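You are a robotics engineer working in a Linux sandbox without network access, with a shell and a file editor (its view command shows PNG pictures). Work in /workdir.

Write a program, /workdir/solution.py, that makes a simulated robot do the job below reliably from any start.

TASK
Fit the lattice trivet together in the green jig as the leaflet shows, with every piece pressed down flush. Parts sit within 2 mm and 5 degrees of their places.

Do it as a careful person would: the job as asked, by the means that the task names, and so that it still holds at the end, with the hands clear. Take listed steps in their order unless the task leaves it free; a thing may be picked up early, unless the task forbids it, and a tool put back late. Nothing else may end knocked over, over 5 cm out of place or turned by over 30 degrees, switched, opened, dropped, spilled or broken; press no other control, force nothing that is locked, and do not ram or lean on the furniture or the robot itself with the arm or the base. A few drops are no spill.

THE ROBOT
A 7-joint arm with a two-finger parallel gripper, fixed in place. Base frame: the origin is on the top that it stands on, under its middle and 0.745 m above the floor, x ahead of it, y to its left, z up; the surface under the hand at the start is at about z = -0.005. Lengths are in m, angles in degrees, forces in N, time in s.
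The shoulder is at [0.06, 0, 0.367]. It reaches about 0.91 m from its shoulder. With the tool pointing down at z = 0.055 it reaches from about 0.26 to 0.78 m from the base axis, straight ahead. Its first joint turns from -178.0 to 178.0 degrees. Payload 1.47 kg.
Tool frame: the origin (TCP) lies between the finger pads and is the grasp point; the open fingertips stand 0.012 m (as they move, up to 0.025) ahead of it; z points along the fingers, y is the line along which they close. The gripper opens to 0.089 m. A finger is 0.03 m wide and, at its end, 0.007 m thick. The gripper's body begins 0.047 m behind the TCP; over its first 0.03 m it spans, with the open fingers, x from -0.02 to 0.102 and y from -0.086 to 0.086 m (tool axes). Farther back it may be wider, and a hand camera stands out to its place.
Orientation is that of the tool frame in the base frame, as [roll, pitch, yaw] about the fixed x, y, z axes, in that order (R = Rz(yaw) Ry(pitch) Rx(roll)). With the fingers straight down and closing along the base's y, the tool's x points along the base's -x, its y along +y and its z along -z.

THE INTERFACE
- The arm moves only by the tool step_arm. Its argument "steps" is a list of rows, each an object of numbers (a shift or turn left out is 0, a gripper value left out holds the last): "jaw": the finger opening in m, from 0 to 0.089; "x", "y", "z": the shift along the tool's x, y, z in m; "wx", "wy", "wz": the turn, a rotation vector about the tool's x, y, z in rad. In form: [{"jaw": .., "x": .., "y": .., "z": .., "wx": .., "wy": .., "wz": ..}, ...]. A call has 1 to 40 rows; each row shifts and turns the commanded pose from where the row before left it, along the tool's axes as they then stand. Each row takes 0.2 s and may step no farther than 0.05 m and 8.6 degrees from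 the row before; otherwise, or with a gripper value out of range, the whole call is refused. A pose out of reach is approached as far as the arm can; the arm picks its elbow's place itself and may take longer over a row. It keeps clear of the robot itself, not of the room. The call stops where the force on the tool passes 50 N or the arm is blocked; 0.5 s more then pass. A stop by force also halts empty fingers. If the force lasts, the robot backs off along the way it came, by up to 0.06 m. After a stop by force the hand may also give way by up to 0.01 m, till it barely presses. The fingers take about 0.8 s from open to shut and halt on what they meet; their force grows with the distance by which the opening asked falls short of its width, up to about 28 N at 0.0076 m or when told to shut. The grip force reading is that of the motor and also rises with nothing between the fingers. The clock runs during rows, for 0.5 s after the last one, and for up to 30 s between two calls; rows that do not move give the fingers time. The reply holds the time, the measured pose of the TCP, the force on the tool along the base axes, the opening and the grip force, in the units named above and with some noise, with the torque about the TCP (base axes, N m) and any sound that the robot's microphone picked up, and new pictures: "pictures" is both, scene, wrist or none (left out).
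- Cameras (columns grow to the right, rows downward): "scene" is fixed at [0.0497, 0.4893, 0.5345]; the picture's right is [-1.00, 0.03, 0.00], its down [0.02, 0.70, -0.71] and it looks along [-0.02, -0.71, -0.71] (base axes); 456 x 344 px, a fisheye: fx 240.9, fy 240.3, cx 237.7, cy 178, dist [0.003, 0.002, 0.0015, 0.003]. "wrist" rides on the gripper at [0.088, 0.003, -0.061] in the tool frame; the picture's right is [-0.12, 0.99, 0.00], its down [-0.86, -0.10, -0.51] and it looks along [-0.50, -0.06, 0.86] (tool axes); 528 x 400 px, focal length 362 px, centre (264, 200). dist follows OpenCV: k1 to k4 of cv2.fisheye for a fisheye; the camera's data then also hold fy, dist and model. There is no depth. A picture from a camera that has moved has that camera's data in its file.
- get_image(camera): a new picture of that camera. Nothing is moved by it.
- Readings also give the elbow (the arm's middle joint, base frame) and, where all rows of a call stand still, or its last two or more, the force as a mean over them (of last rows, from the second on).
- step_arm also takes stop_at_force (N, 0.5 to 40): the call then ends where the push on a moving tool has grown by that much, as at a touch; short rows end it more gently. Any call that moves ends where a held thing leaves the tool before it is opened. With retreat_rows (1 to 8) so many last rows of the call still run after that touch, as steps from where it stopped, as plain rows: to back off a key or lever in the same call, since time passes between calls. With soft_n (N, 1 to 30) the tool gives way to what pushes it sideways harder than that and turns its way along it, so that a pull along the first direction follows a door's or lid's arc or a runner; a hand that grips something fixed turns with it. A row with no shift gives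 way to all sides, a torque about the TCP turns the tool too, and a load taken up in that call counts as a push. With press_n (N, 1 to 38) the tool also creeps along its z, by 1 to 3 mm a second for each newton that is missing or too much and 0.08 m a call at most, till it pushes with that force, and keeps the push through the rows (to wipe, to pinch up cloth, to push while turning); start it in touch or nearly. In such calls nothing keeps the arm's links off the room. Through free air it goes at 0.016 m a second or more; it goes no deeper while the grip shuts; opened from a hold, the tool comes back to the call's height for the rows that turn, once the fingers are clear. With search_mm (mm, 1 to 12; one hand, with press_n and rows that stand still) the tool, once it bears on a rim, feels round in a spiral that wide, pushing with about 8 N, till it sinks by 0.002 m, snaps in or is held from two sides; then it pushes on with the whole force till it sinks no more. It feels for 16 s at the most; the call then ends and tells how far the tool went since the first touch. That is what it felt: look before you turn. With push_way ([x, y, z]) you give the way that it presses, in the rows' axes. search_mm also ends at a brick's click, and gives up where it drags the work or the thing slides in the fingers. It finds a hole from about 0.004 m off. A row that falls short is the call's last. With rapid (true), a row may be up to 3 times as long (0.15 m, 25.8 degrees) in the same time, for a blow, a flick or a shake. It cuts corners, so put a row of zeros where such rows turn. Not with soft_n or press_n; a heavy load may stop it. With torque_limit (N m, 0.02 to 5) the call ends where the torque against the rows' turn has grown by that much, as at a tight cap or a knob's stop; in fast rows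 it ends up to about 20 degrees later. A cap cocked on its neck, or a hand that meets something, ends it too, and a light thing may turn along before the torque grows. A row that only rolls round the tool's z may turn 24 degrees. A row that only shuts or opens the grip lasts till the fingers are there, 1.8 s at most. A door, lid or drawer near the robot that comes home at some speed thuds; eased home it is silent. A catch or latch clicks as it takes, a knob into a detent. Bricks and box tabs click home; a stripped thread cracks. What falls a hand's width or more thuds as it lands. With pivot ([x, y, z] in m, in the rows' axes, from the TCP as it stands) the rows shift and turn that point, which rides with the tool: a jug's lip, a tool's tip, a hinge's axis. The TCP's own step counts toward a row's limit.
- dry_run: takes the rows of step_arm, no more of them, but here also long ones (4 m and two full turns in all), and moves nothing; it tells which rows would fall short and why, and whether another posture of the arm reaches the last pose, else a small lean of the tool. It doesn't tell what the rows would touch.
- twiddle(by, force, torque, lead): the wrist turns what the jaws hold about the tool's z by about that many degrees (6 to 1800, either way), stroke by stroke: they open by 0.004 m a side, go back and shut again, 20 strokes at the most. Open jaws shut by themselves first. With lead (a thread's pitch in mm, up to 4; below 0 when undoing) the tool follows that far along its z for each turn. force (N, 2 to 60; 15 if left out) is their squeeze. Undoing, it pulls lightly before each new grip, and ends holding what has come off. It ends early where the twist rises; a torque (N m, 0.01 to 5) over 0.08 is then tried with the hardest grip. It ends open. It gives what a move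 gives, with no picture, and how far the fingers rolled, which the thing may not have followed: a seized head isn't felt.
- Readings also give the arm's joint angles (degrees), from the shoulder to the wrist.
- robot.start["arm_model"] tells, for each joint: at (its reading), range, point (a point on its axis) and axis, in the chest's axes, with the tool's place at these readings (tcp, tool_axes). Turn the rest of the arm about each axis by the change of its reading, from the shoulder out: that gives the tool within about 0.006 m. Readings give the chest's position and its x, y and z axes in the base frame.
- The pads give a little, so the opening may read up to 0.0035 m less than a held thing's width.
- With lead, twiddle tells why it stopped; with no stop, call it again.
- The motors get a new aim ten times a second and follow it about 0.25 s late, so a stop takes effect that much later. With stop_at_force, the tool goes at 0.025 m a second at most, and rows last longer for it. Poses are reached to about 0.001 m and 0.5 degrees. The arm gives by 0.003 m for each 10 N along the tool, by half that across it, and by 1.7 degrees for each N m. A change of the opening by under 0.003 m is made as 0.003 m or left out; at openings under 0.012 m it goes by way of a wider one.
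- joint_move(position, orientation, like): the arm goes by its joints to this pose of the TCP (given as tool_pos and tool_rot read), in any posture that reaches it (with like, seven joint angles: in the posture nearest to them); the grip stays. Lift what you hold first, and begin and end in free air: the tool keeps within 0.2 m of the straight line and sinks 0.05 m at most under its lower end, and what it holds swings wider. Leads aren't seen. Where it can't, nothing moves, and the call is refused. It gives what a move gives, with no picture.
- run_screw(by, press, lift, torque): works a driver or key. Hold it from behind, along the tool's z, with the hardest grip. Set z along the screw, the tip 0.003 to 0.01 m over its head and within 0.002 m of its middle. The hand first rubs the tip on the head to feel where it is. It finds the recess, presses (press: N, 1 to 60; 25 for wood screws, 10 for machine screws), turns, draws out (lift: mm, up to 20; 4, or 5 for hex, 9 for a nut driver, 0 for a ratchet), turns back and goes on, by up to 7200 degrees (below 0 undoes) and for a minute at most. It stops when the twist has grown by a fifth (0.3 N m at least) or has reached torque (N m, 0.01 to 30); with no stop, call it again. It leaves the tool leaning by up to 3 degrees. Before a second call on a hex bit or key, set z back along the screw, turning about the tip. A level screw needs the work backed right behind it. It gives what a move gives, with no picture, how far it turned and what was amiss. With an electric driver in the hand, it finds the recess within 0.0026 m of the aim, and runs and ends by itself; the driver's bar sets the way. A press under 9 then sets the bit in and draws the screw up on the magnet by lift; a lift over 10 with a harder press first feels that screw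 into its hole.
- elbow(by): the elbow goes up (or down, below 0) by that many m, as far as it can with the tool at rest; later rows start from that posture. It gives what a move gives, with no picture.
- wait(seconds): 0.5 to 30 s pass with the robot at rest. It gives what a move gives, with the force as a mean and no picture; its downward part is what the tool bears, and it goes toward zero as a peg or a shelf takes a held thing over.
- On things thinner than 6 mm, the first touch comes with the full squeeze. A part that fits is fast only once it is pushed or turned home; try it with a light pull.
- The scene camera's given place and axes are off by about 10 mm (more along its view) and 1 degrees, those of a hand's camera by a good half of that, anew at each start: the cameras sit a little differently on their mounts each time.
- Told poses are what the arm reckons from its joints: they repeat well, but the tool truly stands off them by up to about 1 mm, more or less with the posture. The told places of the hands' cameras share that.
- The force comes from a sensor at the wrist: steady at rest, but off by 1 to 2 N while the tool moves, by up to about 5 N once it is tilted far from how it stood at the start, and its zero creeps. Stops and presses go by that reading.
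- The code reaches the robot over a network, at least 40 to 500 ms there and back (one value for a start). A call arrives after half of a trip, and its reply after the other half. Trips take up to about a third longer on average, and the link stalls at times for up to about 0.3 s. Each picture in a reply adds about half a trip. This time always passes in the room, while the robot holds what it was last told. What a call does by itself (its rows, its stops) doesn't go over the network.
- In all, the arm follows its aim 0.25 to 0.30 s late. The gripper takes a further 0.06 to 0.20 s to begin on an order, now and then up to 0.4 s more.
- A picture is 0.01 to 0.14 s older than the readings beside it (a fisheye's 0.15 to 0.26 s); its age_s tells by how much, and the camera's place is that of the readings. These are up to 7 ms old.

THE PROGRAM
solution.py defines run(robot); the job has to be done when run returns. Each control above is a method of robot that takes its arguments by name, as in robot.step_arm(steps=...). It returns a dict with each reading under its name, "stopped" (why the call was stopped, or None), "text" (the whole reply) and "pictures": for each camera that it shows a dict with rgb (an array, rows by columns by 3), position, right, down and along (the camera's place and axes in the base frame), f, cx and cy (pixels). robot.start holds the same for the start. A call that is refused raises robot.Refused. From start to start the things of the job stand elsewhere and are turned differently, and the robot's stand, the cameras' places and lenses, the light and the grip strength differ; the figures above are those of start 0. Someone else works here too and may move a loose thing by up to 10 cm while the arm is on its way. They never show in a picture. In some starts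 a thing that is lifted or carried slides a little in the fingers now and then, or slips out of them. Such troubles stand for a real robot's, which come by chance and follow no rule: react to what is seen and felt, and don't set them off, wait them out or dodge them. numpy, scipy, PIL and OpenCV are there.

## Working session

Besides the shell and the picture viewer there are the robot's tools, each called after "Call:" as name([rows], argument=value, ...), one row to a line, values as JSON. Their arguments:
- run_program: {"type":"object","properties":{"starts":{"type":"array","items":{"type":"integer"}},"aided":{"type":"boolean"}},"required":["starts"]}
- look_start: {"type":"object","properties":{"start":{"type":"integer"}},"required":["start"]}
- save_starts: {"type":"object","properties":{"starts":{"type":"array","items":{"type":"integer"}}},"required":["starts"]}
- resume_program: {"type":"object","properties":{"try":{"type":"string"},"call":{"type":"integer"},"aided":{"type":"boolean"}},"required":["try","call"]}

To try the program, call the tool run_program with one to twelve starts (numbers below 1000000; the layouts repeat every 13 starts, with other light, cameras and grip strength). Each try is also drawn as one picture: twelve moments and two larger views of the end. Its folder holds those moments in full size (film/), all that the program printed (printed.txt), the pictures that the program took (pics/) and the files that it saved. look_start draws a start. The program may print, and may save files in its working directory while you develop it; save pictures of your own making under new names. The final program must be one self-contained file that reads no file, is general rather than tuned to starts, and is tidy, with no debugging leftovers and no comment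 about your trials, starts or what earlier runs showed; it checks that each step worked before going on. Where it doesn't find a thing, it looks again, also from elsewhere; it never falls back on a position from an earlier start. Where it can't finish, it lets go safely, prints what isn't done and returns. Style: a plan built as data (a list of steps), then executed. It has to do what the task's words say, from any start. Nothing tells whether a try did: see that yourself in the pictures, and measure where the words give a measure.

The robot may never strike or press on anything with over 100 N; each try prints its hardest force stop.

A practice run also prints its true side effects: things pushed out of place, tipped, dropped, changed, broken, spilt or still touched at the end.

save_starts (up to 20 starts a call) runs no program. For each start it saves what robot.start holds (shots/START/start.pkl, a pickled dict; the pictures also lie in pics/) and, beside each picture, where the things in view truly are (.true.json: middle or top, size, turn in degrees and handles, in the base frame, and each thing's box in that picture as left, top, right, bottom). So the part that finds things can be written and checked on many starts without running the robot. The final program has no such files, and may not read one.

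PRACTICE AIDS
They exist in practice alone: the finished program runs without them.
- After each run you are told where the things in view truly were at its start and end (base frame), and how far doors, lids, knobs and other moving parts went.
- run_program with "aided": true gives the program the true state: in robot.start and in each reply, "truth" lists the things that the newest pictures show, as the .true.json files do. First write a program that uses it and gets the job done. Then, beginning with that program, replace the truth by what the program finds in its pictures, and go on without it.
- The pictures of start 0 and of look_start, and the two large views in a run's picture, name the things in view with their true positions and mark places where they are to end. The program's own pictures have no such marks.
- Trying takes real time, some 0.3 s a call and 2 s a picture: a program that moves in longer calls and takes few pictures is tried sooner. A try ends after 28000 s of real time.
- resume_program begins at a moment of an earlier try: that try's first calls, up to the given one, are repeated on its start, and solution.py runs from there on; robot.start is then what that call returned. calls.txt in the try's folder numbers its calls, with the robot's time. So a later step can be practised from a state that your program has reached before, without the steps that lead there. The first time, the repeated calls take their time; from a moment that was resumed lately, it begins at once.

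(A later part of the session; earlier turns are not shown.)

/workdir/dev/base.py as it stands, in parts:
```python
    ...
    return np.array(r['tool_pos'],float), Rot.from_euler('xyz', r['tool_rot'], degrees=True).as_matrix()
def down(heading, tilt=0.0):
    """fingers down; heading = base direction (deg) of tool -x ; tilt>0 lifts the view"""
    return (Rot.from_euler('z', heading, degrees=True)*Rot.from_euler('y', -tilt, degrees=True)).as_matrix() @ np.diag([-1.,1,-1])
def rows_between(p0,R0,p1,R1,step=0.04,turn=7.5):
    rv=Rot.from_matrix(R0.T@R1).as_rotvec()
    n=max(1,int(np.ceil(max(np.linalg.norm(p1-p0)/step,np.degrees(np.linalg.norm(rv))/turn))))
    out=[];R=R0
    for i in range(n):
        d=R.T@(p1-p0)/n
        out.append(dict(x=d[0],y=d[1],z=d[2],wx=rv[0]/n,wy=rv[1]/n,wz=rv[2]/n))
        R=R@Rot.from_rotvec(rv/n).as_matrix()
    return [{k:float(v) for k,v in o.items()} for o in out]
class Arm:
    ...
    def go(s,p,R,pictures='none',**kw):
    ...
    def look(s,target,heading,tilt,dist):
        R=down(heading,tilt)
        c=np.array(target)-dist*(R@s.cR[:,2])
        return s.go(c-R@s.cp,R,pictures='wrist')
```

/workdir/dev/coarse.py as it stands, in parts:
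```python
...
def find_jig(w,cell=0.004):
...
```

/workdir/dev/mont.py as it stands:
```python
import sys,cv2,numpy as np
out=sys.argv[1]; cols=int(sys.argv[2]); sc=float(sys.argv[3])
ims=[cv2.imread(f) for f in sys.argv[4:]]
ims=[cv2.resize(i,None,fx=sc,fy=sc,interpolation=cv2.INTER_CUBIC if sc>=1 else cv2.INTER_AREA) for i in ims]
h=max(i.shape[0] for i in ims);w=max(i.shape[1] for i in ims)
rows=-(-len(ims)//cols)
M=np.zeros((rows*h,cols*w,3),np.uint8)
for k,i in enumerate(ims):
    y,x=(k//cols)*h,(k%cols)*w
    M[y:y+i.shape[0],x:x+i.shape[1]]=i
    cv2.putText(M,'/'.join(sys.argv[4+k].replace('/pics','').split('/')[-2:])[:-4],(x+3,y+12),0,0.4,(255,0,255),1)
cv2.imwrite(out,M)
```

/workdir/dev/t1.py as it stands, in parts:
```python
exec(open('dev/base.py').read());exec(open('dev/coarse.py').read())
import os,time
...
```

```bash
cd /workdir; python3 - <<'EOF'
s=open('dev/base.py').read()
a=s.index('def down');b=s.index('def rows_between')
s=s[:a]+'''def down(yaw, lean=0.0):
    return (Rot.from_euler('z', yaw, degrees=True)*Rot.from_euler('y', -lean, degrees=True)).as_matrix() @ np.diag([1.,-1,-1])
def wrap(a,p=360): return (a+p/2)%p-p/2
def bearing(p): return np.degrees(np.arctan2(p[1],p[0]-0.06))
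def uv(a): return np.array([np.cos(np.radians(a)),np.sin(np.radians(a)),0])
'''+s[b:]
open('dev/base.py','w').write(s)
EOF
cat dev/base.py dev/coarse.py > solution.py; cat >> solution.py <<'EOF'
def run(robot):
    a=Arm(robot)
    b=bearing(a.last['tool_pos']);AX=np.array([0.06,0,0])
    a.last=robot.joint_move(position=[float(v) for v in AX+0.38*uv(b)+[0,0,0.40]],orientation=[float(v) for v in Rot.from_matrix(down(b,45)).as_euler('xyz',degrees=True)],like=[b,-10,0,120,0,30,0])
    print(a.last['text'])
    for db in (0,-40,40):
        r=a.go(AX+0.38*uv(b+db)+[0,0,0.40],down(b+db,45),pictures='wrist')
        f=find_jig(r['pictures']['wrist']);print(f)
        if f[0]>0.65: break
    J=np.array([f[1],f[2],0]);b=bearing(J)
    r=a.look(J,b,35,0.55)
    f=find_jig(r['pictures']['wrist']);print(f)
    J=np.array([f[1],f[2],0]);b=bearing(J);ja=b+wrap(f[3]-b,180)
    T=r['truth']
    a.log=a.log[-1:]
    a.look(J+0.19*uv(ja-90)+[0,0,0.12],ja-80,65,0.36)
    for dy,l,d in ((0,30,0.28),(-80,5,0.26),(0,0,0.24),(80,5,0.26),(150,0,0.26)):
        a.look(J,b+dy,l,d)
    a.go(J+[0,0,0.06],down(ja+90),pictures='wrist')
    a.go(J+[0,0,0.06],down(ja),pictures='wrist')
    a.go(J+[0,0,0.16],down(ja))
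    for n in ('long trivet strip','short trivet strip','pale diagonal'):
        L=[t for t in T if t['name']==n];c=np.mean([t['centre'] for t in L],0)
        a.look(c,bearing(c),35 if n[0]!='p' else 25,0.25)
    pickle.dump(dict(log=a.log,jig=f,start=robot.start),open('log.pkl','wb'))
EOF
```

```text
(no output)
```

Call:
run_program(starts=[0], aided=true)

```text
start 0: the program ran to its end; ended at 48 s after 16 calls; force stops 0; side effects: none; picture: runs/005_start0/film.png
truly, at the start (base frame, m): short trivet strip middle [0.699, -0.149, 0.014], turned -158.0 degrees; long trivet strip middle [0.712, -0.344, 0.014], turned 11.0 degrees; short trivet strip middle [0.716, -0.191, 0.014], turned -158.0 degrees; long trivet strip middle [0.72, -0.389, 0.014], turned 11.0 degrees; short trivet strip middle [0.71, -0.243, 0.014], turned -157.0 degrees; long trivet strip middle [0.729, -0.434, 0.014], turned 11.0 degrees; pale diagonal middle [0.311, -0.247, 0.014], turned -9.0 degrees; pale diagonal middle [0.303, -0.292, 0.014], turned -9.0 degrees; pale diagonal middle [0.296, -0.337, 0.014], turned -11.0 degrees; pale diagonal middle [0.289, -0.382, 0.014], turned 172.0 degrees; short strip holder middle [0.716, -0.191, 0.003], turned -158.0 degrees
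truly, at the end (base frame, m): short trivet strip middle [0.699, -0.149, 0.014], turned -158.0 degrees; long trivet strip middle [0.712, -0.344, 0.014], turned 11.0 degrees; short trivet strip middle [0.716, -0.191, 0.014], turned -158.0 degrees; long trivet strip middle [0.72, -0.389, 0.014], turned 11.0 degrees; short trivet strip middle [0.71, -0.243, 0.014], turned -157.0 degrees; long trivet strip middle [0.729, -0.434, 0.014], turned 11.0 degrees; pale diagonal middle [0.311, -0.247, 0.014], turned -9.0 degrees; pale diagonal middle [0.303, -0.292, 0.014], turned -9.0 degrees; pale diagonal middle [0.296, -0.337, 0.014], turned -11.0 degrees; pale diagonal middle [0.289, -0.382, 0.014], turned 172.0 degrees; diagonal holder middle [0.3, -0.315, 0.003], turned 171.0 degrees; leaflet middle [0.437, -0.553, 0.118], turned -175.0 degrees; worn sleeve middle [-0.033, -0.288, 0.032], turned 146.0 degrees; drum washer middle [-0.156, -0.299, 0.117], turned -176.0 degrees; new sleeve middle [-0.156, -0.299, 0.076], turned -176.0 degrees
 0.0], [0.0, 0.0, 1.0]]
go [0.4322 0.0766 0.4   ] err [0.1  0.69 0.1 ] [ 0.19 -0.   -0.19] None [-9.7, -53.0, 24.0, 162.5, 42.8, 27.0, -30.3] [0.0, 0.2, -0.1] 4.1
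(0.2907046675682068, np.float64(0.5360000000000009), np.float64(0.4960000000000012), np.float64(105.00000000000001), 0.9)
go [ 0.3944 -0.1806  0.4   ] err [ 0.13 -0.45  0.4 ] [-0.18  0.4  -0.12] None [-17.5, -51.0, -13.6, 164.4, -25.4, 21.6, 17.7] [-0.1, 0.1, 0.1] 9.5
(0.8499763607978821, np.float64(0.4880000000000009), np.float64(-0.35199999999999954), np.float64(5.0), 0.97)
go [ 0.404  -0.3261  0.4471] err [ 1.   -0.36 -0.03] [ 0.03 -0.4  -0.19] None [-14.6, -27.8, -26.2, 134.8, -17.7, 36.6, 8.4] [0.0, -0.2, 0.0] 13.2
(0.8638370037078857, np.float64(0.4840000000000009), np.float64(-0.35199999999999954), np.float64(5.0), 0.97)
go [ 0.4318 -0.3669  0.3106] err [0.37 0.73 0.01] [0.03 0.1  0.13] None [-59.3, -3.2, 24.3, 140.1, -110.6, 37.6, 136.3] [-0.2, -0.2, 0.1] 17.5
go [ 0.4401 -0.3365  0.1831] err [-0.46 -0.57 -0.09] [0.1 0.1 0. ] None [-73.2, 15.2, 21.3, 137.2, -69.0, -1.9, 55.1] [-0.1, -0.2, 0.2] 20.0
go [ 0.4566 -0.37    0.1664] err [0.01 0.11 0.43] [-0.29  0.2  -0.1 ] None [-64.4, 27.7, 25.0, 110.9, -23.6, 45.2, 94.4] [-0.1, -0.3, -0.1] 23.5
go [ 0.5011 -0.3839  0.146 ] err [-0.11 -0.21 -0.06] [0.1 0.4 0.1] None [-74.2, 42.5, 39.6, 98.6, -33.6, 50.9, 19.5] [0.0, -0.2, -0.1] 26.8
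go [ 0.5159 -0.3444  0.1664] err [-0.42  0.15 -0.37] [0.39 0.   0.1 ] None [-86.0, 48.0, 57.8, 101.5, -42.5, 55.7, -52.6] [0.1, -0.1, -0.1] 30.0
go [ 0.4828 -0.3059  0.1632] err [-0.23 -0.07  0.51] [-0.1 -0.1 -0.1] None [-95.4, 50.2, 69.3, 112.1, -55.7, 60.4, -110.5] [0.0, -0.2, -0.2] 33.1
go [ 0.484 -0.352  0.06 ] err [ 0.2  0.2 -0.8] [-0. -0.  0.] None [-86.9, 60.5, 54.6, 103.4, -62.9, 52.8, -97.4] [0.2, -0.2, -0.3] 34.9
go [ 0.484 -0.352  0.06 ] err [ 0.4 -0.   0.6] [ 0.1 -0.1  0.1] None [-79.0, 52.4, 43.5, 104.5, -50.5, 44.9, -13.0] [0.1, -0.3, -0.3] 38.4
go [ 0.484 -0.352  0.16 ] err [0.1 0.6 0.3] [-0.1  0.1  0. ] None [-85.9, 42.2, 53.7, 106.4, -42.2, 53.7, -17.5] [0.1, 0.0, -0.2] 40.1
go [ 0.6639 -0.3723  0.1627] err [-0.24 -0.28 -0.65] [ 0.   0.1 -0. ] None [-57.4, 47.8, 26.2, 94.3, -62.3, 12.1, 43.7] [0.0, -0.2, 0.1] 42.6
go [ 0.6496 -0.1916  0.1627] err [-0.58  0.3   0.35] [-0.04 -0.3  -0.24] None [-44.9, 34.4, 20.7, 112.8, -81.1, 3.4, 65.4] [0.1, -0.2, 0.1] 44.9
go [ 0.27   -0.299   0.1704] err [-0.41  1.59 -2.  ] [0.02 0.2  0.38] None [-60.3, -3.8, -11.5, 162.0, -73.0, -7.7, 55.5] [0.0, -0.6, 0.2] 48.3
```

```bash
cd /workdir; python3 dev/mont.py pics/m.png 4 0.9 $(ls runs/005_start0/pics/*_wrist.png | tail -12)
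```

```text
(no output)
```

View /workdir/pics/m.png

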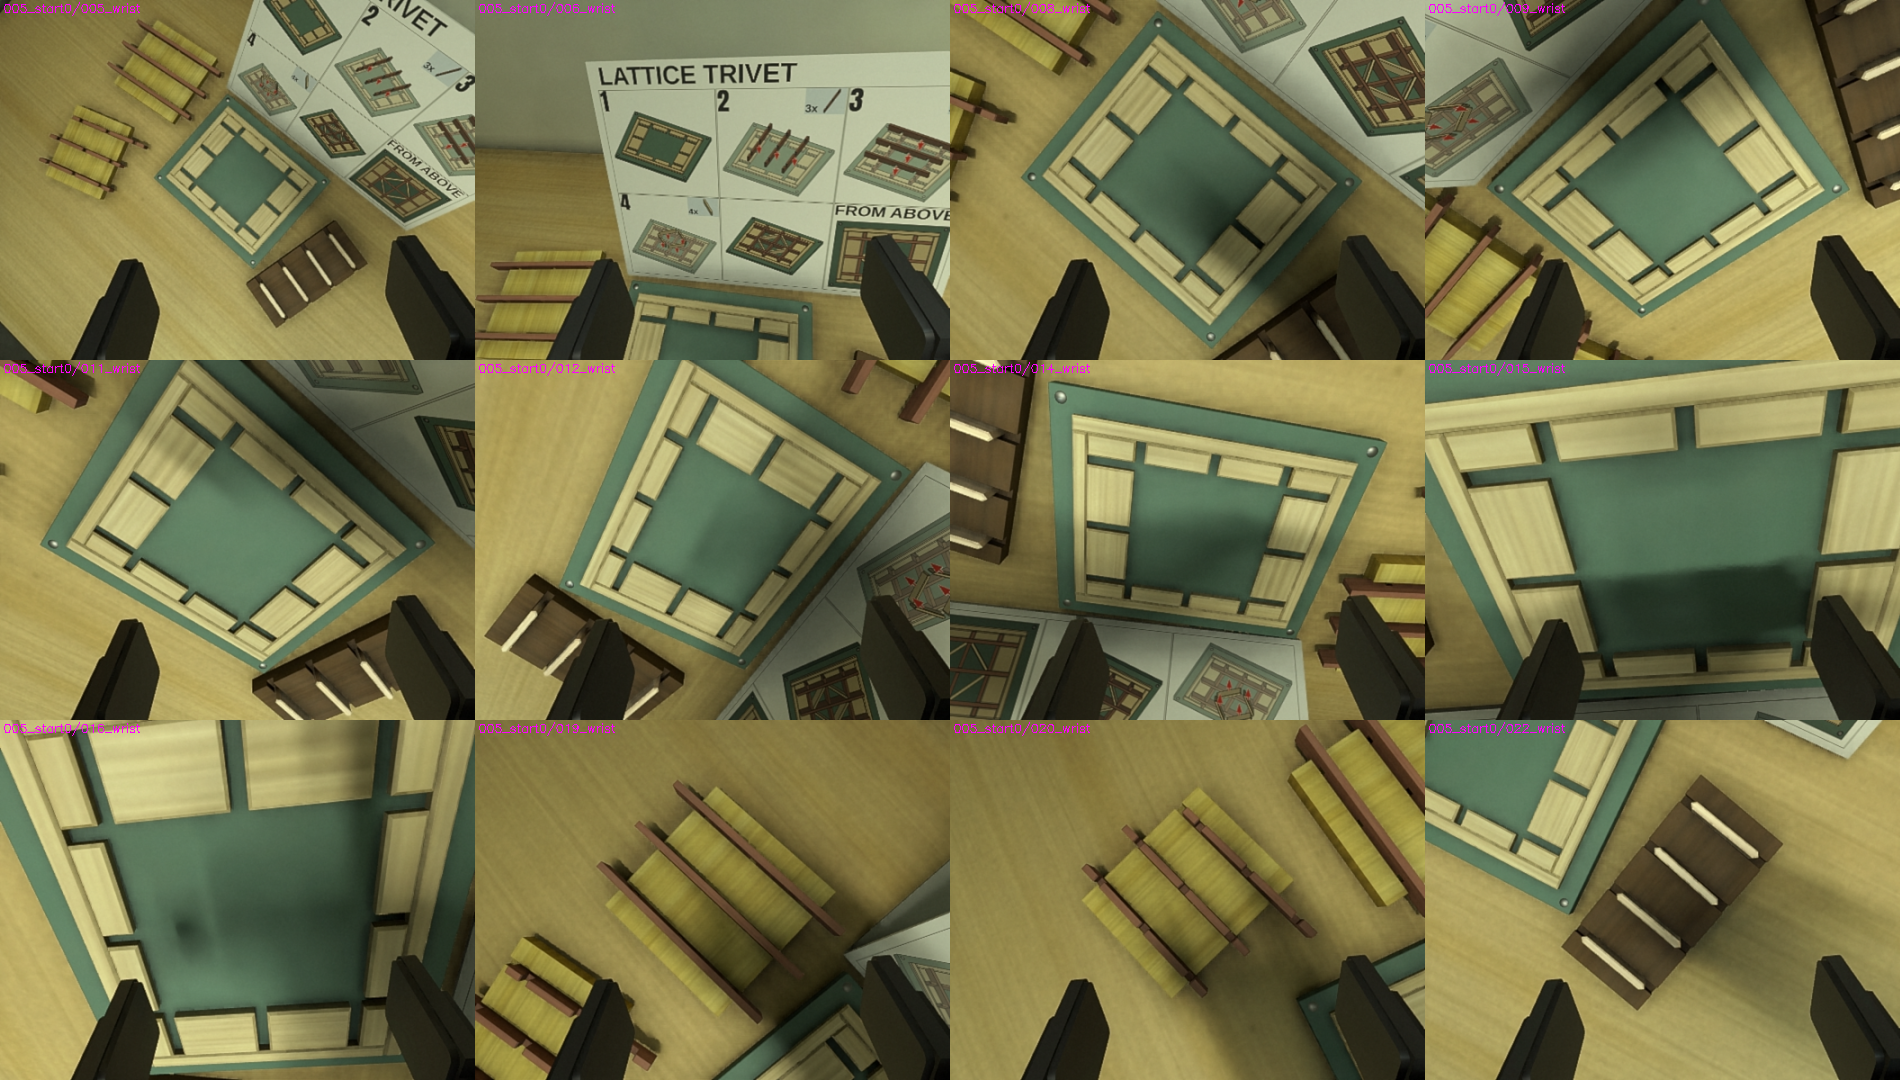

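```bash
cd /workdir; sed -i 's/a.look(J+0.19\*uv(ja-90)+\[0,0,0.12\],ja-80,65,0.36)/a.look(J+0.19*uv(ja-90)-0.05*uv(ja)+[0,0,0.10],ja-80,55,0.40)/' solution.py; grep -n "0.19" solution.py
```

```text
84:    a.look(J+0.19*uv(ja-90)-0.05*uv(ja)+[0,0,0.10],ja-80,55,0.40)
```

Call:
run_program(starts=[1,2,3,4,5,6,7,8,9,10,11,12], aided=true)

```text
start 1: the program ran to its end; ended at 50 s after 16 calls; force stops 0; side effects: none; picture: runs/006_start1/film.png
truly, at the start (base frame, m): short trivet strip middle [0.649, -0.16, 0.012], turned 166.0 degrees; long trivet strip middle [0.742, -0.436, 0.012], turned -33.0 degrees; short trivet strip middle [0.638, -0.204, 0.012], turned 166.0 degrees; long trivet strip middle [0.717, -0.474, 0.012], turned -33.0 degrees; short trivet strip middle [0.627, -0.249, 0.012], turned 166.0 degrees; long trivet strip middle [0.692, -0.513, 0.012], turned -33.0 degrees; pale diagonal middle [0.263, -0.15, 0.012], turned -10.0 degrees; pale diagonal middle [0.255, -0.195, 0.012], turned -10.0 degrees; pale diagonal middle [0.247, -0.24, 0.012], turned -10.0 degrees; pale diagonal middle [0.24, -0.286, 0.012], turned -10.0 degrees; short strip holder middle [0.638, -0.204, 0.0], turned 166.0 degrees; diagonal holder middle [0.251, -0.218, 0.0], turned 170.0 degrees
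truly, at the end (base frame, m): short trivet strip middle [0.649, -0.16, 0.012], turned 166.0 degrees; long trivet strip middle [0.742, -0.436, 0.012], turned -33.0 degrees; short trivet strip middle [0.638, -0.204, 0.012], turned 166.0 degrees; long trivet strip middle [0.717, -0.474, 0.012], turned -33.0 degrees; short trivet strip middle [0.627, -0.249, 0.012], turned 166.0 degrees; long trivet strip middle [0.692, -0.513, 0.012], turned -33.0 degrees; pale diagonal middle [0.263, -0.15, 0.012], turned -10.0 degrees; pale diagonal middle [0.255, -0.195, 0.012], turned -10.0 degrees; pale diagonal middle [0.247, -0.24, 0.012], turned -10.0 degrees; pale diagonal middle [0.24, -0.286, 0.012], turned -10.0 degrees; diagonal holder middle [0.251, -0.218, 0.0], turned 170.0 degrees; worn sleeve middle [-0.008, -0.316, 0.03], turned 160.0 degrees; leaflet middle [0.354, -0.611, 0.116], turned 179.0 degrees; short strip holder middle [0.638, -0.204, 0.0], turned 166.0 degrees
4387 -0.0319  0.4   ] err [-0.26 -0.8  -0.1 ] [ 0.12  0.   -0.22] None [14.4, -52.6, -22.3, 163.0, -39.3, 25.6, 27.2] [-0.1, 0.1, -0.2] 4.9
(0.43763402104377747, np.float64(0.44800000000000084), np.float64(-0.4039999999999996), np.float64(0.0), 0.97)
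go [ 0.3296 -0.2678  0.4   ] err [-0.46  0.13 -1.1 ] [ 0.03 -0.3   0.27] None [-17.1, -55.2, -29.3, 161.6, -50.5, 30.9, 35.7] [0.1, 0.5, -0.3] 9.2
(0.8304265737533569, np.float64(0.44000000000000083), np.float64(-0.4079999999999996), np.float64(175.0), 1.04)
go [ 0.3613 -0.3607  0.4482] err [0.69 0.29 0.07] [ 0.09 -0.1  -0.27] None [-2.9, -35.1, -40.3, 134.3, -35.7, 41.9, 22.4] [0.0, 0.1, -0.6] 12.6
(0.8194263577461243, np.float64(0.44000000000000083), np.float64(-0.4079999999999996), np.float64(175.0), 1.04)
go [ 0.341  -0.4233  0.3558] err [ 0.61 -0.15 -0.28] [ 0.08  0.1  -0.06] None [-32.6, -12.6, -17.4, 140.0, -88.4, 30.6, 106.8] [-0.1, 0.2, -0.7] 16.6
go [ 0.3997 -0.3819  0.1846] err [-0.03 -0.12  0.04] [-0.08  0.    0.49] None [-64.2, 13.4, 7.6, 140.2, -47.5, -4.4, 38.5] [0.2, 0.2, -0.3] 19.2
go [ 0.4149 -0.4235  0.1688] err [0.18 0.45 0.33] [ 0.11 -0.1  -0.13] None [-54.6, 26.7, 6.6, 109.2, -11.2, 43.7, 86.2] [0.0, 0.2, -0.1] 22.8
go [ 0.4549 -0.4382  0.1484] err [ 0.16 -0.11  0.05] [-0.5  -0.1  -0.04] None [-66.6, 37.8, 22.2, 97.5, -18.8, 48.4, 11.0] [0.0, 0.3, -0.1] 26.2
go [ 0.4689 -0.402   0.1688] err [-0.08 -0.53  0.53] [ 0.02 -0.   -0.23] None [-82.1, 38.4, 42.0, 102.4, -26.3, 49.4, -62.6] [0.1, -0.3, -0.2] 29.6
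go [ 0.4409 -0.3646  0.1657] err [ 0.07 -0.24 -0.23] [-0.4  -0.1   0.26] None [-94.2, 38.5, 56.1, 112.5, -41.0, 51.2, -119.2] [0.1, 0.0, -0.1] 32.8
go [ 0.44  -0.408  0.06 ] err [-0.6  1.2 -1.1] [ 0.4  0.1 -0.2] None [-83.0, 51.4, 40.0, 103.3, -46.9, 43.9, -102.8] [-0.1, 0.2, -0.2] 34.6
go [ 0.44  -0.408  0.06 ] err [-0.2 -0.4  1.4] [0.1 0.3 0.4] None [-71.1, 44.8, 25.5, 105.2, -30.0, 36.7, -22.2] [0.1, 0.0, -0.1] 38.4
go [ 0.44  -0.408  0.16 ] err [ 1.1  0.3 -0.2] [-0.2  0.  -0.2] None [-75.9, 33.5, 32.5, 106.1, -24.1, 47.2, -26.2] [-0.1, 0.0, -0.3] 40.2
go [ 0.6627 -0.4477  0.162 ] err [-0.43 -0.33 -0.08] [ 0.17 -0.1  -0.1 ] None [-48.0, 50.6, 12.0, 86.1, -28.3, 10.3, 18.8] [0.1, 0.0, -0.4] 42.8
go [ 0.5784 -0.194   0.162 ] err [ 0.38  0.54 -0.18] [-0.09 -0.2   0.27] None [-14.1, 23.4, -12.6, 135.8, -29.0, -15.6, 26.1] [0.1, -0.2, -0.4] 45.4
go [ 0.2221 -0.1999  0.1701] err [ 0.42 -0.29 -1.05] [ 0.35  0.4  -0.1 ] None [50.1, 34.2, -128.7, 177.8, -88.7, -38.6, 67.2] [0.2, 0.2, -0.3] 49.4

start 2: the program crashed; ended at 0 s after 1 calls; force stops 0; side effects: none; picture: runs/006_start2/film.png
truly, at the start (base frame, m): short trivet strip middle [0.691, -0.203, 0.014], turned 180.0 degrees; long trivet strip middle [0.622, -0.462, 0.014], turned 21.0 degrees; short trivet strip middle [0.691, -0.249, 0.014], turned 180.0 degrees; long trivet strip middle [0.638, -0.504, 0.014], turned 21.0 degrees; short trivet strip middle [0.69, -0.294, 0.014], turned 180.0 degrees; long trivet strip middle [0.654, -0.547, 0.014], turned 21.0 degrees; pale diagonal middle [0.163, -0.265, 0.014], turned 21.0 degrees; pale diagonal middle [0.179, -0.308, 0.014], turned 21.0 degrees; pale diagonal middle [0.195, -0.351, 0.014], turned 21.0 degrees; pale diagonal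 middle [0.211, -0.394, 0.014], turned 21.0 degrees; diagonal holder middle [0.187, -0.33, 0.002], turned -159.0 degrees; leaflet middle [0.233, -0.612, 0.126], turned 172.0 degrees
truly, at the end (base frame, m): short trivet strip middle [0.691, -0.203, 0.014], turned 180.0 degrees; long trivet strip middle [0.622, -0.462, 0.014], turned 21.0 degrees; short trivet strip middle [0.691, -0.249, 0.014], turned 180.0 degrees; long trivet strip middle [0.638, -0.504, 0.014], turned 21.0 degrees; short trivet strip middle [0.69, -0.294, 0.014], turned 180.0 degrees; long trivet strip middle [0.654, -0.547, 0.014], turned 21.0 degrees; pale diagonal middle [0.163, -0.265, 0.014], turned 21.0 degrees; pale diagonal middle [0.179, -0.308, 0.014], turned 21.0 degrees; pale diagonal middle [0.195, -0.351, 0.014], turned 21.0 degrees; pale diagonal middle [0.211, -0.394, 0.014], turned 21.0 degrees; diagonal holder middle [0.187, -0.33, 0.002], turned -159.0 degrees; leaflet middle [0.233, -0.612, 0.126], turned 172.0 degrees
Traceback (most recent call last):
  File "solution.py", line 72, in run
    a.last=robot.joint_move(position=[float(v) for v in AX+0.38*uv(b)+[0,0,0.40]],orientation=[float(v) for v in Rot.from_matrix(down(b,45)).as_euler('xyz',degrees=True)],like=[b,-10,0,120,0,30,0])
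           ~~~~~~~~~~~~~~~~^^^^^^^^^^^^^^^^^^^^^^^^^^^^^^^^^^^^^^^^^^^^^^^^^^^^^^^^^^^^^^^^^^^^^^^^^^^^^^^^^^^^^^^^^^^^^^^^^^^^^^^^^^^^^^^^^^^^^^^^^^^^^^^^^^^^^^^^^^^^^^^^^^^^^^^^^^^^^^^^^^^^^^^^^^
Refused: it found no way there; nothing moved

start 3: the program ran to its end; ended at 45 s after 15 calls; force stops 0; side effects: none; picture: runs/006_start3/film.png
truly, at the start (base frame, m): short trivet strip middle [0.6, -0.118, 0.018], turned 164.0 degrees; long trivet strip middle [0.678, -0.414, 0.018], turned 6.0 degrees; short trivet strip middle [0.588, -0.16, 0.018], turned 164.0 degrees; long trivet strip middle [0.683, -0.458, 0.018], turned 6.0 degrees; short trivet strip middle [0.576, -0.203, 0.018], turned 164.0 degrees; long trivet strip middle [0.688, -0.502, 0.018], turned 6.0 degrees; pale diagonal middle [0.254, -0.306, 0.018], turned -47.0 degrees; pale diagonal middle [0.222, -0.336, 0.018], turned -47.0 degrees; pale diagonal middle [0.19, -0.367, 0.018], turned -47.0 degrees; pale diagonal middle [0.158, -0.397, 0.018], turned -47.0 degrees; short strip holder middle [0.588, -0.16, 0.008], turned 164.0 degrees; diagonal holder middle [0.206, -0.351, 0.008], turned 133.0 degrees
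truly, at the end (base frame, m): short trivet strip middle [0.6, -0.118, 0.018], turned 164.0 degrees; long trivet strip middle [0.678, -0.414, 0.018], turned 6.0 degrees; short trivet strip middle [0.588, -0.16, 0.018], turned 164.0 degrees; long trivet strip middle [0.683, -0.458, 0.018], turned 6.0 degrees; short trivet strip middle [0.576, -0.203, 0.018], turned 164.0 degrees; long trivet strip middle [0.688, -0.502, 0.018], turned 6.0 degrees; pale diagonal middle [0.254, -0.306, 0.018], turned -47.0 degrees; pale diagonal middle [0.222, -0.336, 0.018], turned -47.0 degrees; pale diagonal middle [0.19, -0.367, 0.018], turned -47.0 degrees; pale diagonal middle [0.158, -0.397, 0.018], turned -47.0 degrees; diagonal holder middle [0.206, -0.351, 0.008], turned 133.0 degrees; worn sleeve middle [0.024, -0.34, 0.037], turned -169.0 degrees; leaflet middle [0.334, -0.598, 0.127], turned -178.0 degrees
]
ft_force: [0.8, 0.4, 3.0]
torque: [0.08, 0.37, -0.08]
width: 0.0888
grip_force: 0.1
joint angles: [-5.3, -52.0, -20.5, 163.1, -37.2, 24.9, 26.3]
elbow: [-0.1421, 0.0001, 0.5858]
chest position: [-0.0001, 0.0, 0.367]
chest axes: [[1.0, 0.0, 0.0], [0.0, 1.0, 0.0], [0.0, 0.0, 1.0]]
go [ 0.4094 -0.1495  0.4   ] err [-0.98 -0.55 -0.2 ] [-0.2 -0.   0.1] None [-5.4, -52.3, -20.7, 163.2, -37.1, 25.1, 26.1] [0.8, 0.4, 2.9] 4.7
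(0.8491857051849365, np.float64(0.46000000000000085), np.float64(-0.39199999999999957), np.float64(0.0), 0.97)
go [ 0.389  -0.3183  0.4474] err [ 1.03 -0.55 -0.7 ] [ 0.07 -0.2  -0.1 ] None [-7.4, -33.4, -31.2, 136.7, -30.6, 40.4, 22.8] [0.6, 0.4, 2.6] 8.6
(0.8748454451560974, np.float64(0.46000000000000085), np.float64(-0.39199999999999957), np.float64(0.0), 0.97)
go [ 0.3811 -0.4019  0.3511] err [0.24 0.37 0.02] [0.15 0.   0.17] None [-39.1, -10.5, -6.9, 139.0, -87.9, 28.1, 108.0] [1.9, -1.5, 2.5] 12.6
go [ 0.4217 -0.3507  0.1847] err [0.3  0.29 0.02] [-0.09  0.   -0.19] None [-59.1, 12.6, 5.8, 140.0, -57.7, -4.0, 48.9] [0.5, 0.2, 2.4] 15.0
go [ 0.4514 -0.4092  0.1728] err [ 0.55  0.33 -0.02] [-0.02  0.    0.28] None [-52.7, 28.9, 9.0, 105.0, -12.8, 46.2, 88.8] [-0.1, -0.2, 0.1] 18.7
go [ 0.4793 -0.4072  0.1529] err [ 0.26 -0.68  0.36] [ 0.3  -0.   -0.32] None [-66.0, 37.0, 25.4, 99.0, -19.8, 48.4, 12.3] [0.0, 0.1, 0.2] 22.2
go [ 0.4739 -0.3787  0.1728] err [-0.43  0.44 -0.22] [-0.12  0.2   0.28] None [-83.4, 36.6, 44.8, 106.2, -26.9, 48.2, -61.9] [0.0, 0.2, 0.3] 25.6
go [ 0.4483 -0.3599  0.1705] err [ 0.12 -0.17 -0.21] [0.2  0.1  0.08] None [-93.6, 39.3, 57.3, 111.2, -41.7, 53.4, -120.7] [0.1, 0.1, 0.3] 28.9
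go [ 0.46  -0.392  0.06 ] err [-0.5 -0.2  0.4] [ 0.2 -0.1 -0.2] None [-82.4, 53.0, 42.7, 102.5, -49.8, 45.5, -103.9] [-0.1, 0.0, 0.4] 30.8
go [ 0.46  -0.392  0.06 ] err [-0.3 -0.2  0.5] [-0.   0.1  0.2] None [-69.6, 45.7, 26.9, 104.4, -32.0, 37.5, -23.6] [0.1, 0.1, 0.2] 34.6
go [ 0.46  -0.392  0.16 ] err [-0.6  0.5  0.1] [-0.   0.1  0.1] None [-75.0, 34.4, 34.5, 105.6, -25.5, 47.8, -27.6] [0.1, 0.1, 0.1] 36.5
go [ 0.6292 -0.4151  0.1673] err [0.75 0.69 0.55] [ 0.33  0.1  -0.18] None [-46.6, 42.1, 8.6, 99.8, -32.3, 4.1, 25.6] [0.5, 0.2, 2.8] 39.0
go [ 0.5229 -0.1378  0.1673] err [-0.24 -0.62 -1.15] [-0.16 -0.    0.09] None [5.0, 15.5, -26.6, 151.3, -21.0, -21.8, 20.6] [0.5, 0.7, 2.3] 41.8
go [ 0.1924 -0.3118  0.1769] err [ 0.48 -0.16  1.87] [ 0.12  0.1  -0.04] None [-0.8, -10.7, -47.8, 157.5, 108.2, -16.0, -94.6] [0.6, -0.1, 2.0] 45.1

start 4: the program ran to its end; ended at 43 s after 15 calls; force stops 0; side effects: none; picture: runs/006_start4/film.png
truly, at the start (base frame, m): short trivet strip middle [0.163, 0.613, 0.017], turned -76.0 degrees; long trivet strip middle [0.406, 0.678, 0.017], turned 77.0 degrees; short trivet strip middle [0.205, 0.623, 0.017], turned -76.0 degrees; long trivet strip middle [0.448, 0.668, 0.017], turned 77.0 degrees; short trivet strip middle [0.247, 0.633, 0.017], turned -76.0 degrees; long trivet strip middle [0.49, 0.658, 0.017], turned 77.0 degrees; pale diagonal middle [0.188, 0.207, 0.017], turned 76.0 degrees; pale diagonal middle [0.23, 0.197, 0.017], turned 76.0 degrees; pale diagonal middle [0.272, 0.187, 0.017], turned 76.0 degrees; pale diagonal middle [0.314, 0.177, 0.017], turned 76.0 degrees; leaflet middle [0.576, 0.354, 0.122], turned -96.0 degrees; diagonal holder middle [0.251, 0.192, 0.007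], turned -104.0 degrees; short strip holder middle [0.205, 0.623, 0.007], turned -76.0 degrees; long strip holder middle [0.448, 0.668, 0.007], turned -103.0 degrees
truly, at the end (base frame, m): short trivet strip middle [0.163, 0.613, 0.017], turned -76.0 degrees; long trivet strip middle [0.406, 0.678, 0.017], turned 77.0 degrees; short trivet strip middle [0.205, 0.623, 0.017], turned -76.0 degrees; long trivet strip middle [0.448, 0.668, 0.017], turned 77.0 degrees; short trivet strip middle [0.247, 0.633, 0.017], turned -76.0 degrees; long trivet strip middle [0.49, 0.658, 0.017], turned 77.0 degrees; pale diagonal middle [0.188, 0.207, 0.017], turned 76.0 degrees; pale diagonal middle [0.23, 0.197, 0.017], turned 76.0 degrees; pale diagonal middle [0.272, 0.187, 0.017], turned 76.0 degrees; pale diagonal middle [0.314, 0.177, 0.017], turned 76.0 degrees; diagonal holder middle [0.251, 0.192, 0.007], turned -104.0 degrees; worn sleeve middle [0.28, -0.054, 0.036], turned -135.0 degrees; leaflet middle [0.576, 0.354, 0.122], turned -96.0 degrees; drum washer middle [0.247, -0.231, 0.124], turned -93.0 degrees; new sleeve middle [0.247, -0.231, 0.082], turned -93.0 degrees
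0.3995]
tool_rot: [180.0, -45.0, 55.4]
ft_force: [0.4, 1.6, -0.5]
torque: [-0.13, 0.01, -0.05]
width: 0.0887
grip_force: 0.1
joint angles: [37.1, -52.3, 21.4, 163.1, 37.9, 25.2, -26.5]
elbow: [-0.1128, -0.106, 0.5851]
chest position: [-0.0001, 0.0001, 0.3669]
chest axes: [[1.0, 0.0, 0.0], [0.0, 1.0, 0.0], [0.0, 0.0, 1.0]]
go [0.2753 0.3131 0.4   ] err [ 0.48 -0.51  0.5 ] [-0.02  0.   -0.08] None [37.0, -52.3, 21.1, 163.0, 37.8, 25.3, -26.8] [0.7, 1.6, -0.5] 3.8
(0.839702844619751, np.float64(0.3760000000000008), np.float64(0.40800000000000114), np.float64(85.0), 0.97)
go [0.3531 0.3262 0.4497] err [ 0.55  0.21 -0.32] [0.18 0.1  0.03] None [23.8, -34.8, 19.6, 140.0, 25.5, 40.2, -23.5] [0.6, 1.5, -0.4] 7.0
(0.8540132641792297, np.float64(0.3720000000000008), np.float64(0.41200000000000114), np.float64(85.0), 0.97)
go [0.3936 0.3074 0.3592] err [-0.57  0.28  0.2 ] [ 0.01  0.1  -0.29] None [-6.1, -40.8, 55.7, 153.3, -28.6, 12.8, 75.1] [1.9, 0.3, -1.0] 11.6
go [0.3603 0.3678 0.1853] err [-0.35  0.51  0.13] [-0.03  0.1   0.23] None [-23.6, 22.2, 64.4, 140.4, -91.1, 10.5, 69.5] [0.5, 1.4, 0.0] 14.6
go [0.3924 0.3833 0.1678] err [-0.13 -0.38 -0.01] [ 0.    0.   -0.04] None [-2.4, 34.2, 57.4, 117.7, -45.0, 50.7, 108.7] [0.3, 0.0, -0.1] 17.9
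go [0.4056 0.4312 0.1473] err [ 0.32 -0.14 -0.46] [ 0.1  -0.2   0.06] None [-1.4, 53.8, 64.4, 104.3, -56.1, 61.2, 32.5] [-0.1, 0.0, 0.2] 21.1
go [0.3626 0.446  0.1678] err [-0.62  0.82  0.09] [-0.29  0.1  -0.14] None [-7.1, 61.4, 76.5, 108.3, -62.1, 65.8, -40.9] [-0.1, 0.3, 0.2] 24.2
go [0.3235 0.4092 0.1644] err [0.   0.13 0.26] [0.1  0.2  0.06] None [-12.7, 65.1, 83.7, 118.3, -70.1, 73.5, -101.6] [-0.2, 0.4, 0.0] 27.2
go [0.372 0.412 0.06 ] err [ 0.4 -0.7 -0.3] [0.1 0.2 0.1] None [-7.0, 71.4, 68.6, 110.5, -78.4, 64.2, -77.7] [-0.1, 0.1, 0.1] 29.1
go [0.372 0.412 0.06 ] err [-0.2 -0.   0. ] [-0.3  0.  -0.1] None [-4.6, 66.4, 64.6, 111.0, -74.6, 59.4, 11.6] [-0.1, -0.1, 0.1] 32.4
go [0.372 0.412 0.16 ] err [-0.5  0.6  0.6] [ 0.1 -0.  -0.2] None [-10.3, 59.2, 76.4, 112.1, -64.3, 67.7, 7.7] [-0.2, 0.3, -0.1] 34.0
go [0.4334 0.6116 0.168 ] err [ 0.78 -0.65 -0.71] [-0.26  0.1   0.37] None [11.1, 67.7, 63.2, 90.6, -94.7, 37.8, 50.3] [0.7, 1.6, 0.0] 36.2
go [0.2076 0.5648 0.168 ] err [-0.28 -1.05  0.09] [-0.08  0.2  -0.16] None [7.0, 57.2, 69.8, 121.5, -107.3, 35.9, 66.8] [0.0, 1.6, -0.2] 38.3
go [0.2417 0.1604 0.1754] err [0.81 0.52 1.85] [-0.09 -0.2  -0.23] None [30.7, -22.1, -5.5, 166.6, -153.2, -13.4, 135.0] [0.4, 0.8, -0.3] 42.9

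start 5: the program ran to its end; ended at 44 s after 16 calls; force stops 0; side effects: none; picture: runs/006_start5/film.png
truly, at the start (base frame, m): short trivet strip middle [0.602, -0.087, 0.014], turned -157.0 degrees; long trivet strip middle [0.729, -0.269, 0.014], turned 3.0 degrees; short trivet strip middle [0.608, -0.132, 0.014], turned -157.0 degrees; long trivet strip middle [0.732, -0.311, 0.014], turned 3.0 degrees; short trivet strip middle [0.635, -0.165, 0.014], turned -157.0 degrees; long trivet strip middle [0.734, -0.354, 0.014], turned 3.0 degrees; pale diagonal middle [0.247, -0.259, 0.014], turned -4.0 degrees; pale diagonal middle [0.244, -0.302, 0.014], turned -4.0 degrees; pale diagonal middle [0.241, -0.344, 0.014], turned -4.0 degrees; short strip holder middle [0.618, -0.126, 0.003], turned -157.0 degrees
truly, at the end (base frame, m): short trivet strip middle [0.602, -0.087, 0.014], turned -157.0 degrees; long trivet strip middle [0.729, -0.269, 0.014], turned 3.0 degrees; short trivet strip middle [0.608, -0.132, 0.014], turned -157.0 degrees; long trivet strip middle [0.732, -0.311, 0.014], turned 3.0 degrees; short trivet strip middle [0.635, -0.165, 0.014], turned -157.0 degrees; long trivet strip middle [0.734, -0.354, 0.014], turned 3.0 degrees; pale diagonal middle [0.247, -0.259, 0.014], turned -4.0 degrees; pale diagonal middle [0.244, -0.302, 0.014], turned -4.0 degrees; pale diagonal middle [0.241, -0.344, 0.014], turned -4.0 degrees; pale diagonal middle [0.238, -0.387, 0.014], turned -4.0 degrees; diagonal holder middle [0.243, -0.323, 0.003], turned 176.0 degrees; worn sleeve middle [0.076, -0.309, 0.033], turned 175.0 degrees; leaflet middle [0.426, -0.55, 0.126], turned -177.0 degrees; short strip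 holder middle [0.618, -0.126, 0.003], turned -157.0 degrees
0], [0.0, 0.0, 1.0]]
go [0.4357 0.0571 0.4   ] err [-0.39  0.32  0.2 ] [ 0.11 -0.   -0.11] None [-8.5, -52.1, 20.0, 163.3, 36.0, 24.8, -25.4] [0.4, 0.7, -0.3] 4.0
(0.4980000853538513, np.float64(0.4960000000000009), np.float64(-0.3399999999999995), np.float64(5.0), 0.97)
go [ 0.3845 -0.1978  0.4   ] err [ 0.61 -0.54  0.4 ] [-0.19 -0.1  -0.11] None [-21.8, -50.4, -11.8, 164.2, -21.9, 21.7, 15.3] [-0.2, 0.3, 0.4] 8.7
(0.8405179381370544, np.float64(0.4960000000000009), np.float64(-0.3279999999999995), np.float64(5.0), 0.97)
go [ 0.4672 -0.2664  0.4485] err [0.42 0.14 0.52] [ 0.23 -0.2  -0.04] None [-16.9, -23.2, -14.0, 133.1, -14.4, 35.4, 14.5] [-0.3, 0.1, 0.2] 11.7
(0.8585288524627686, np.float64(0.4960000000000009), np.float64(-0.3279999999999995), np.float64(5.0), 0.97)
go [ 0.4449 -0.3684  0.3625] err [-0.67  0.27 -0.53] [-0.03  0.2   0.23] None [-53.0, -8.0, 14.8, 134.9, -81.4, 28.4, 105.2] [-0.7, 0.3, 0.4] 15.4
go [ 0.4787 -0.2964  0.1828] err [ 0.38 -0.75  0.39] [-0.02  0.2  -0.13] None [-58.7, 15.0, 14.1, 136.0, -68.6, -1.1, 59.6] [0.6, 0.3, 0.6] 17.8
go [ 0.4907 -0.3683  0.1618] err [-0.53  0.4  -0.24] [-0.2  -0.1  -0.05] None [-56.1, 31.2, 19.0, 105.1, -20.4, 46.1, 91.6] [0.0, 0.2, -0.2] 21.0
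go [ 0.5366 -0.3431  0.1411] err [ 0.32  0.13 -0.06] [ 0.2  -0.1   0.15] None [-65.3, 42.1, 35.4, 97.6, -30.1, 50.2, 20.0] [0.1, 0.1, 0.3] 24.0
go [ 0.5147 -0.2919  0.1618] err [0.46 0.73 0.36] [-0.1  -0.2  -0.05] None [-84.3, 41.6, 56.5, 110.5, -39.4, 49.6, -51.6] [-0.1, 0.0, 0.1] 27.1
go [ 0.4631 -0.2852  0.1579] err [-0.55 -0.09 -0.38] [0.1  0.1  0.05] None [-97.8, 45.0, 68.5, 118.9, -53.0, 55.5, -112.8] [0.3, -0.4, 0.2] 29.9
go [ 0.496 -0.328  0.06 ] err [ 0.5  0.4 -1. ] [-0.2  0.1 -0.2] None [-83.2, 57.7, 52.0, 105.2, -60.1, 49.8, -95.7] [0.3, -0.1, 0.0] 31.4
go [ 0.496 -0.328  0.06 ] err [ 0.5 -0.4  1.8] [-0.  -0.   0.3] None [-73.3, 49.0, 39.2, 106.5, -45.8, 41.6, -12.3] [0.0, 0.0, -0.2] 34.9
go [ 0.496 -0.328  0.16 ] err [ 0.1  0.3 -0.7] [-0.  -0.   0.2] None [-80.6, 38.8, 49.5, 108.1, -37.7, 51.0, -17.1] [0.0, 0.0, 0.0] 36.3
go [ 0.6942 -0.2797  0.1633] err [-0.28  0.3   0.26] [ 0.18 -0.2  -0.55] None [-44.6, 43.2, 19.0, 99.1, -58.9, 8.5, 46.1] [-0.2, 0.3, 0.0] 38.6
go [ 0.5718 -0.1048  0.1633] err [-0.3   0.56 -1.14] [-0.14  0.4   0.34] None [-38.1, 21.8, 18.8, 125.3, -124.9, 1.8, 115.1] [-0.2, 0.2, 0.2] 40.7
go [ 0.2436 -0.2986  0.1693] err [1.3  0.15 0.41] [ 0.07 -0.1   0.06] None [-69.3, -7.0, -5.2, 164.2, -74.4, -5.6, 61.5] [-0.1, 0.4, 0.0] 43.7

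start 6: the program ran to its end; ended at 44 s after 16 calls; force stops 0; side effects: none; picture: runs/006_start6/film.png
truly, at the start (base frame, m): short trivet strip middle [0.594, -0.237, 0.012], turned -161.0 degrees; long trivet strip middle [0.656, -0.481, 0.012], turned -9.0 degrees; short trivet strip middle [0.609, -0.282, 0.012], turned -161.0 degrees; long trivet strip middle [0.648, -0.528, 0.012], turned -9.0 degrees; short trivet strip middle [0.625, -0.327, 0.012], turned -161.0 degrees; long trivet strip middle [0.64, -0.575, 0.012], turned -9.0 degrees; pale diagonal middle [0.188, -0.278, 0.012], turned 171.0 degrees; pale diagonal middle [0.182, -0.325, 0.012], turned -8.0 degrees; pale diagonal middle [0.176, -0.372, 0.012], turned -8.0 degrees; pale diagonal middle [0.169, -0.419, 0.012], turned -8.0 degrees; short strip holder middle [0.609, -0.282, 0.0], turned -161.0 degrees
truly, at the end (base frame, m): short trivet strip middle [0.594, -0.237, 0.012], turned -161.0 degrees; long trivet strip middle [0.656, -0.481, 0.012], turned -9.0 degrees; short trivet strip middle [0.609, -0.282, 0.012], turned -161.0 degrees; long trivet strip middle [0.648, -0.528, 0.012], turned -9.0 degrees; short trivet strip middle [0.625, -0.327, 0.012], turned -161.0 degrees; long trivet strip middle [0.64, -0.575, 0.012], turned -9.0 degrees; pale diagonal middle [0.188, -0.278, 0.012], turned 171.0 degrees; pale diagonal middle [0.182, -0.325, 0.012], turned -8.0 degrees; pale diagonal middle [0.176, -0.372, 0.012], turned -8.0 degrees; pale diagonal middle [0.169, -0.419, 0.012], turned -8.0 degrees; diagonal holder middle [0.179, -0.349, 0.0], turned 172.0 degrees; leaflet middle [0.234, -0.571, 0.118], turned 172.0 degrees; worn sleeve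 middle [-0.031, -0.275, 0.027], turned 141.0 degrees
0.0165  0.4   ] err [-0.74 -0.92  0.5 ] [0.25 0.1  0.15] None [15.9, -52.6, -21.5, 163.2, -37.6, 25.2, 26.2] [-1.4, -0.8, -0.9] 5.3
(0.5445637106895447, np.float64(0.36400000000000077), np.float64(-0.37999999999999956), np.float64(175.0), 1.04)
go [ 0.3402 -0.2567  0.4   ] err [-0.43  0.55  0.6 ] [-0.27 -0.1  -0.13] None [-17.0, -54.5, -27.2, 161.8, -48.0, 29.8, 33.8] [-1.3, 0.8, -1.0] 9.1
(0.873051106929779, np.float64(0.36400000000000077), np.float64(-0.37999999999999956), np.float64(175.0), 1.04)
go [ 0.3595 -0.3311  0.4505] err [ 0.29  0.93 -1.13] [-0.03 -0.    0.05] None [-8.5, -37.1, -31.7, 137.8, -36.7, 44.0, 30.9] [-0.8, 0.6, -0.7] 12.2
(0.8806020021438599, np.float64(0.36400000000000077), np.float64(-0.37999999999999956), np.float64(175.0), 1.04)
go [ 0.3046 -0.423   0.3688] err [ 0.13 -0.92  0.2 ] [ 0.07 -0.3   0.23] None [-39.1, -18.6, -16.1, 143.8, -87.0, 27.7, 101.3] [-1.0, 2.2, -0.7] 15.9
go [ 0.3592 -0.3531  0.1837] err [-0.74 -0.6  -0.79] [-0.13  0.3  -0.29] None [-39.3, 9.5, -23.4, 141.2, -89.8, -8.7, 81.8] [-0.9, 0.6, -0.8] 17.9
go [ 0.3427 -0.4225  0.1593] err [0.22 0.39 0.52] [-0.31  0.2   0.06] None [-53.7, 20.7, -0.9, 120.3, -7.7, 38.3, 82.8] [0.0, 0.3, 0.1] 21.2
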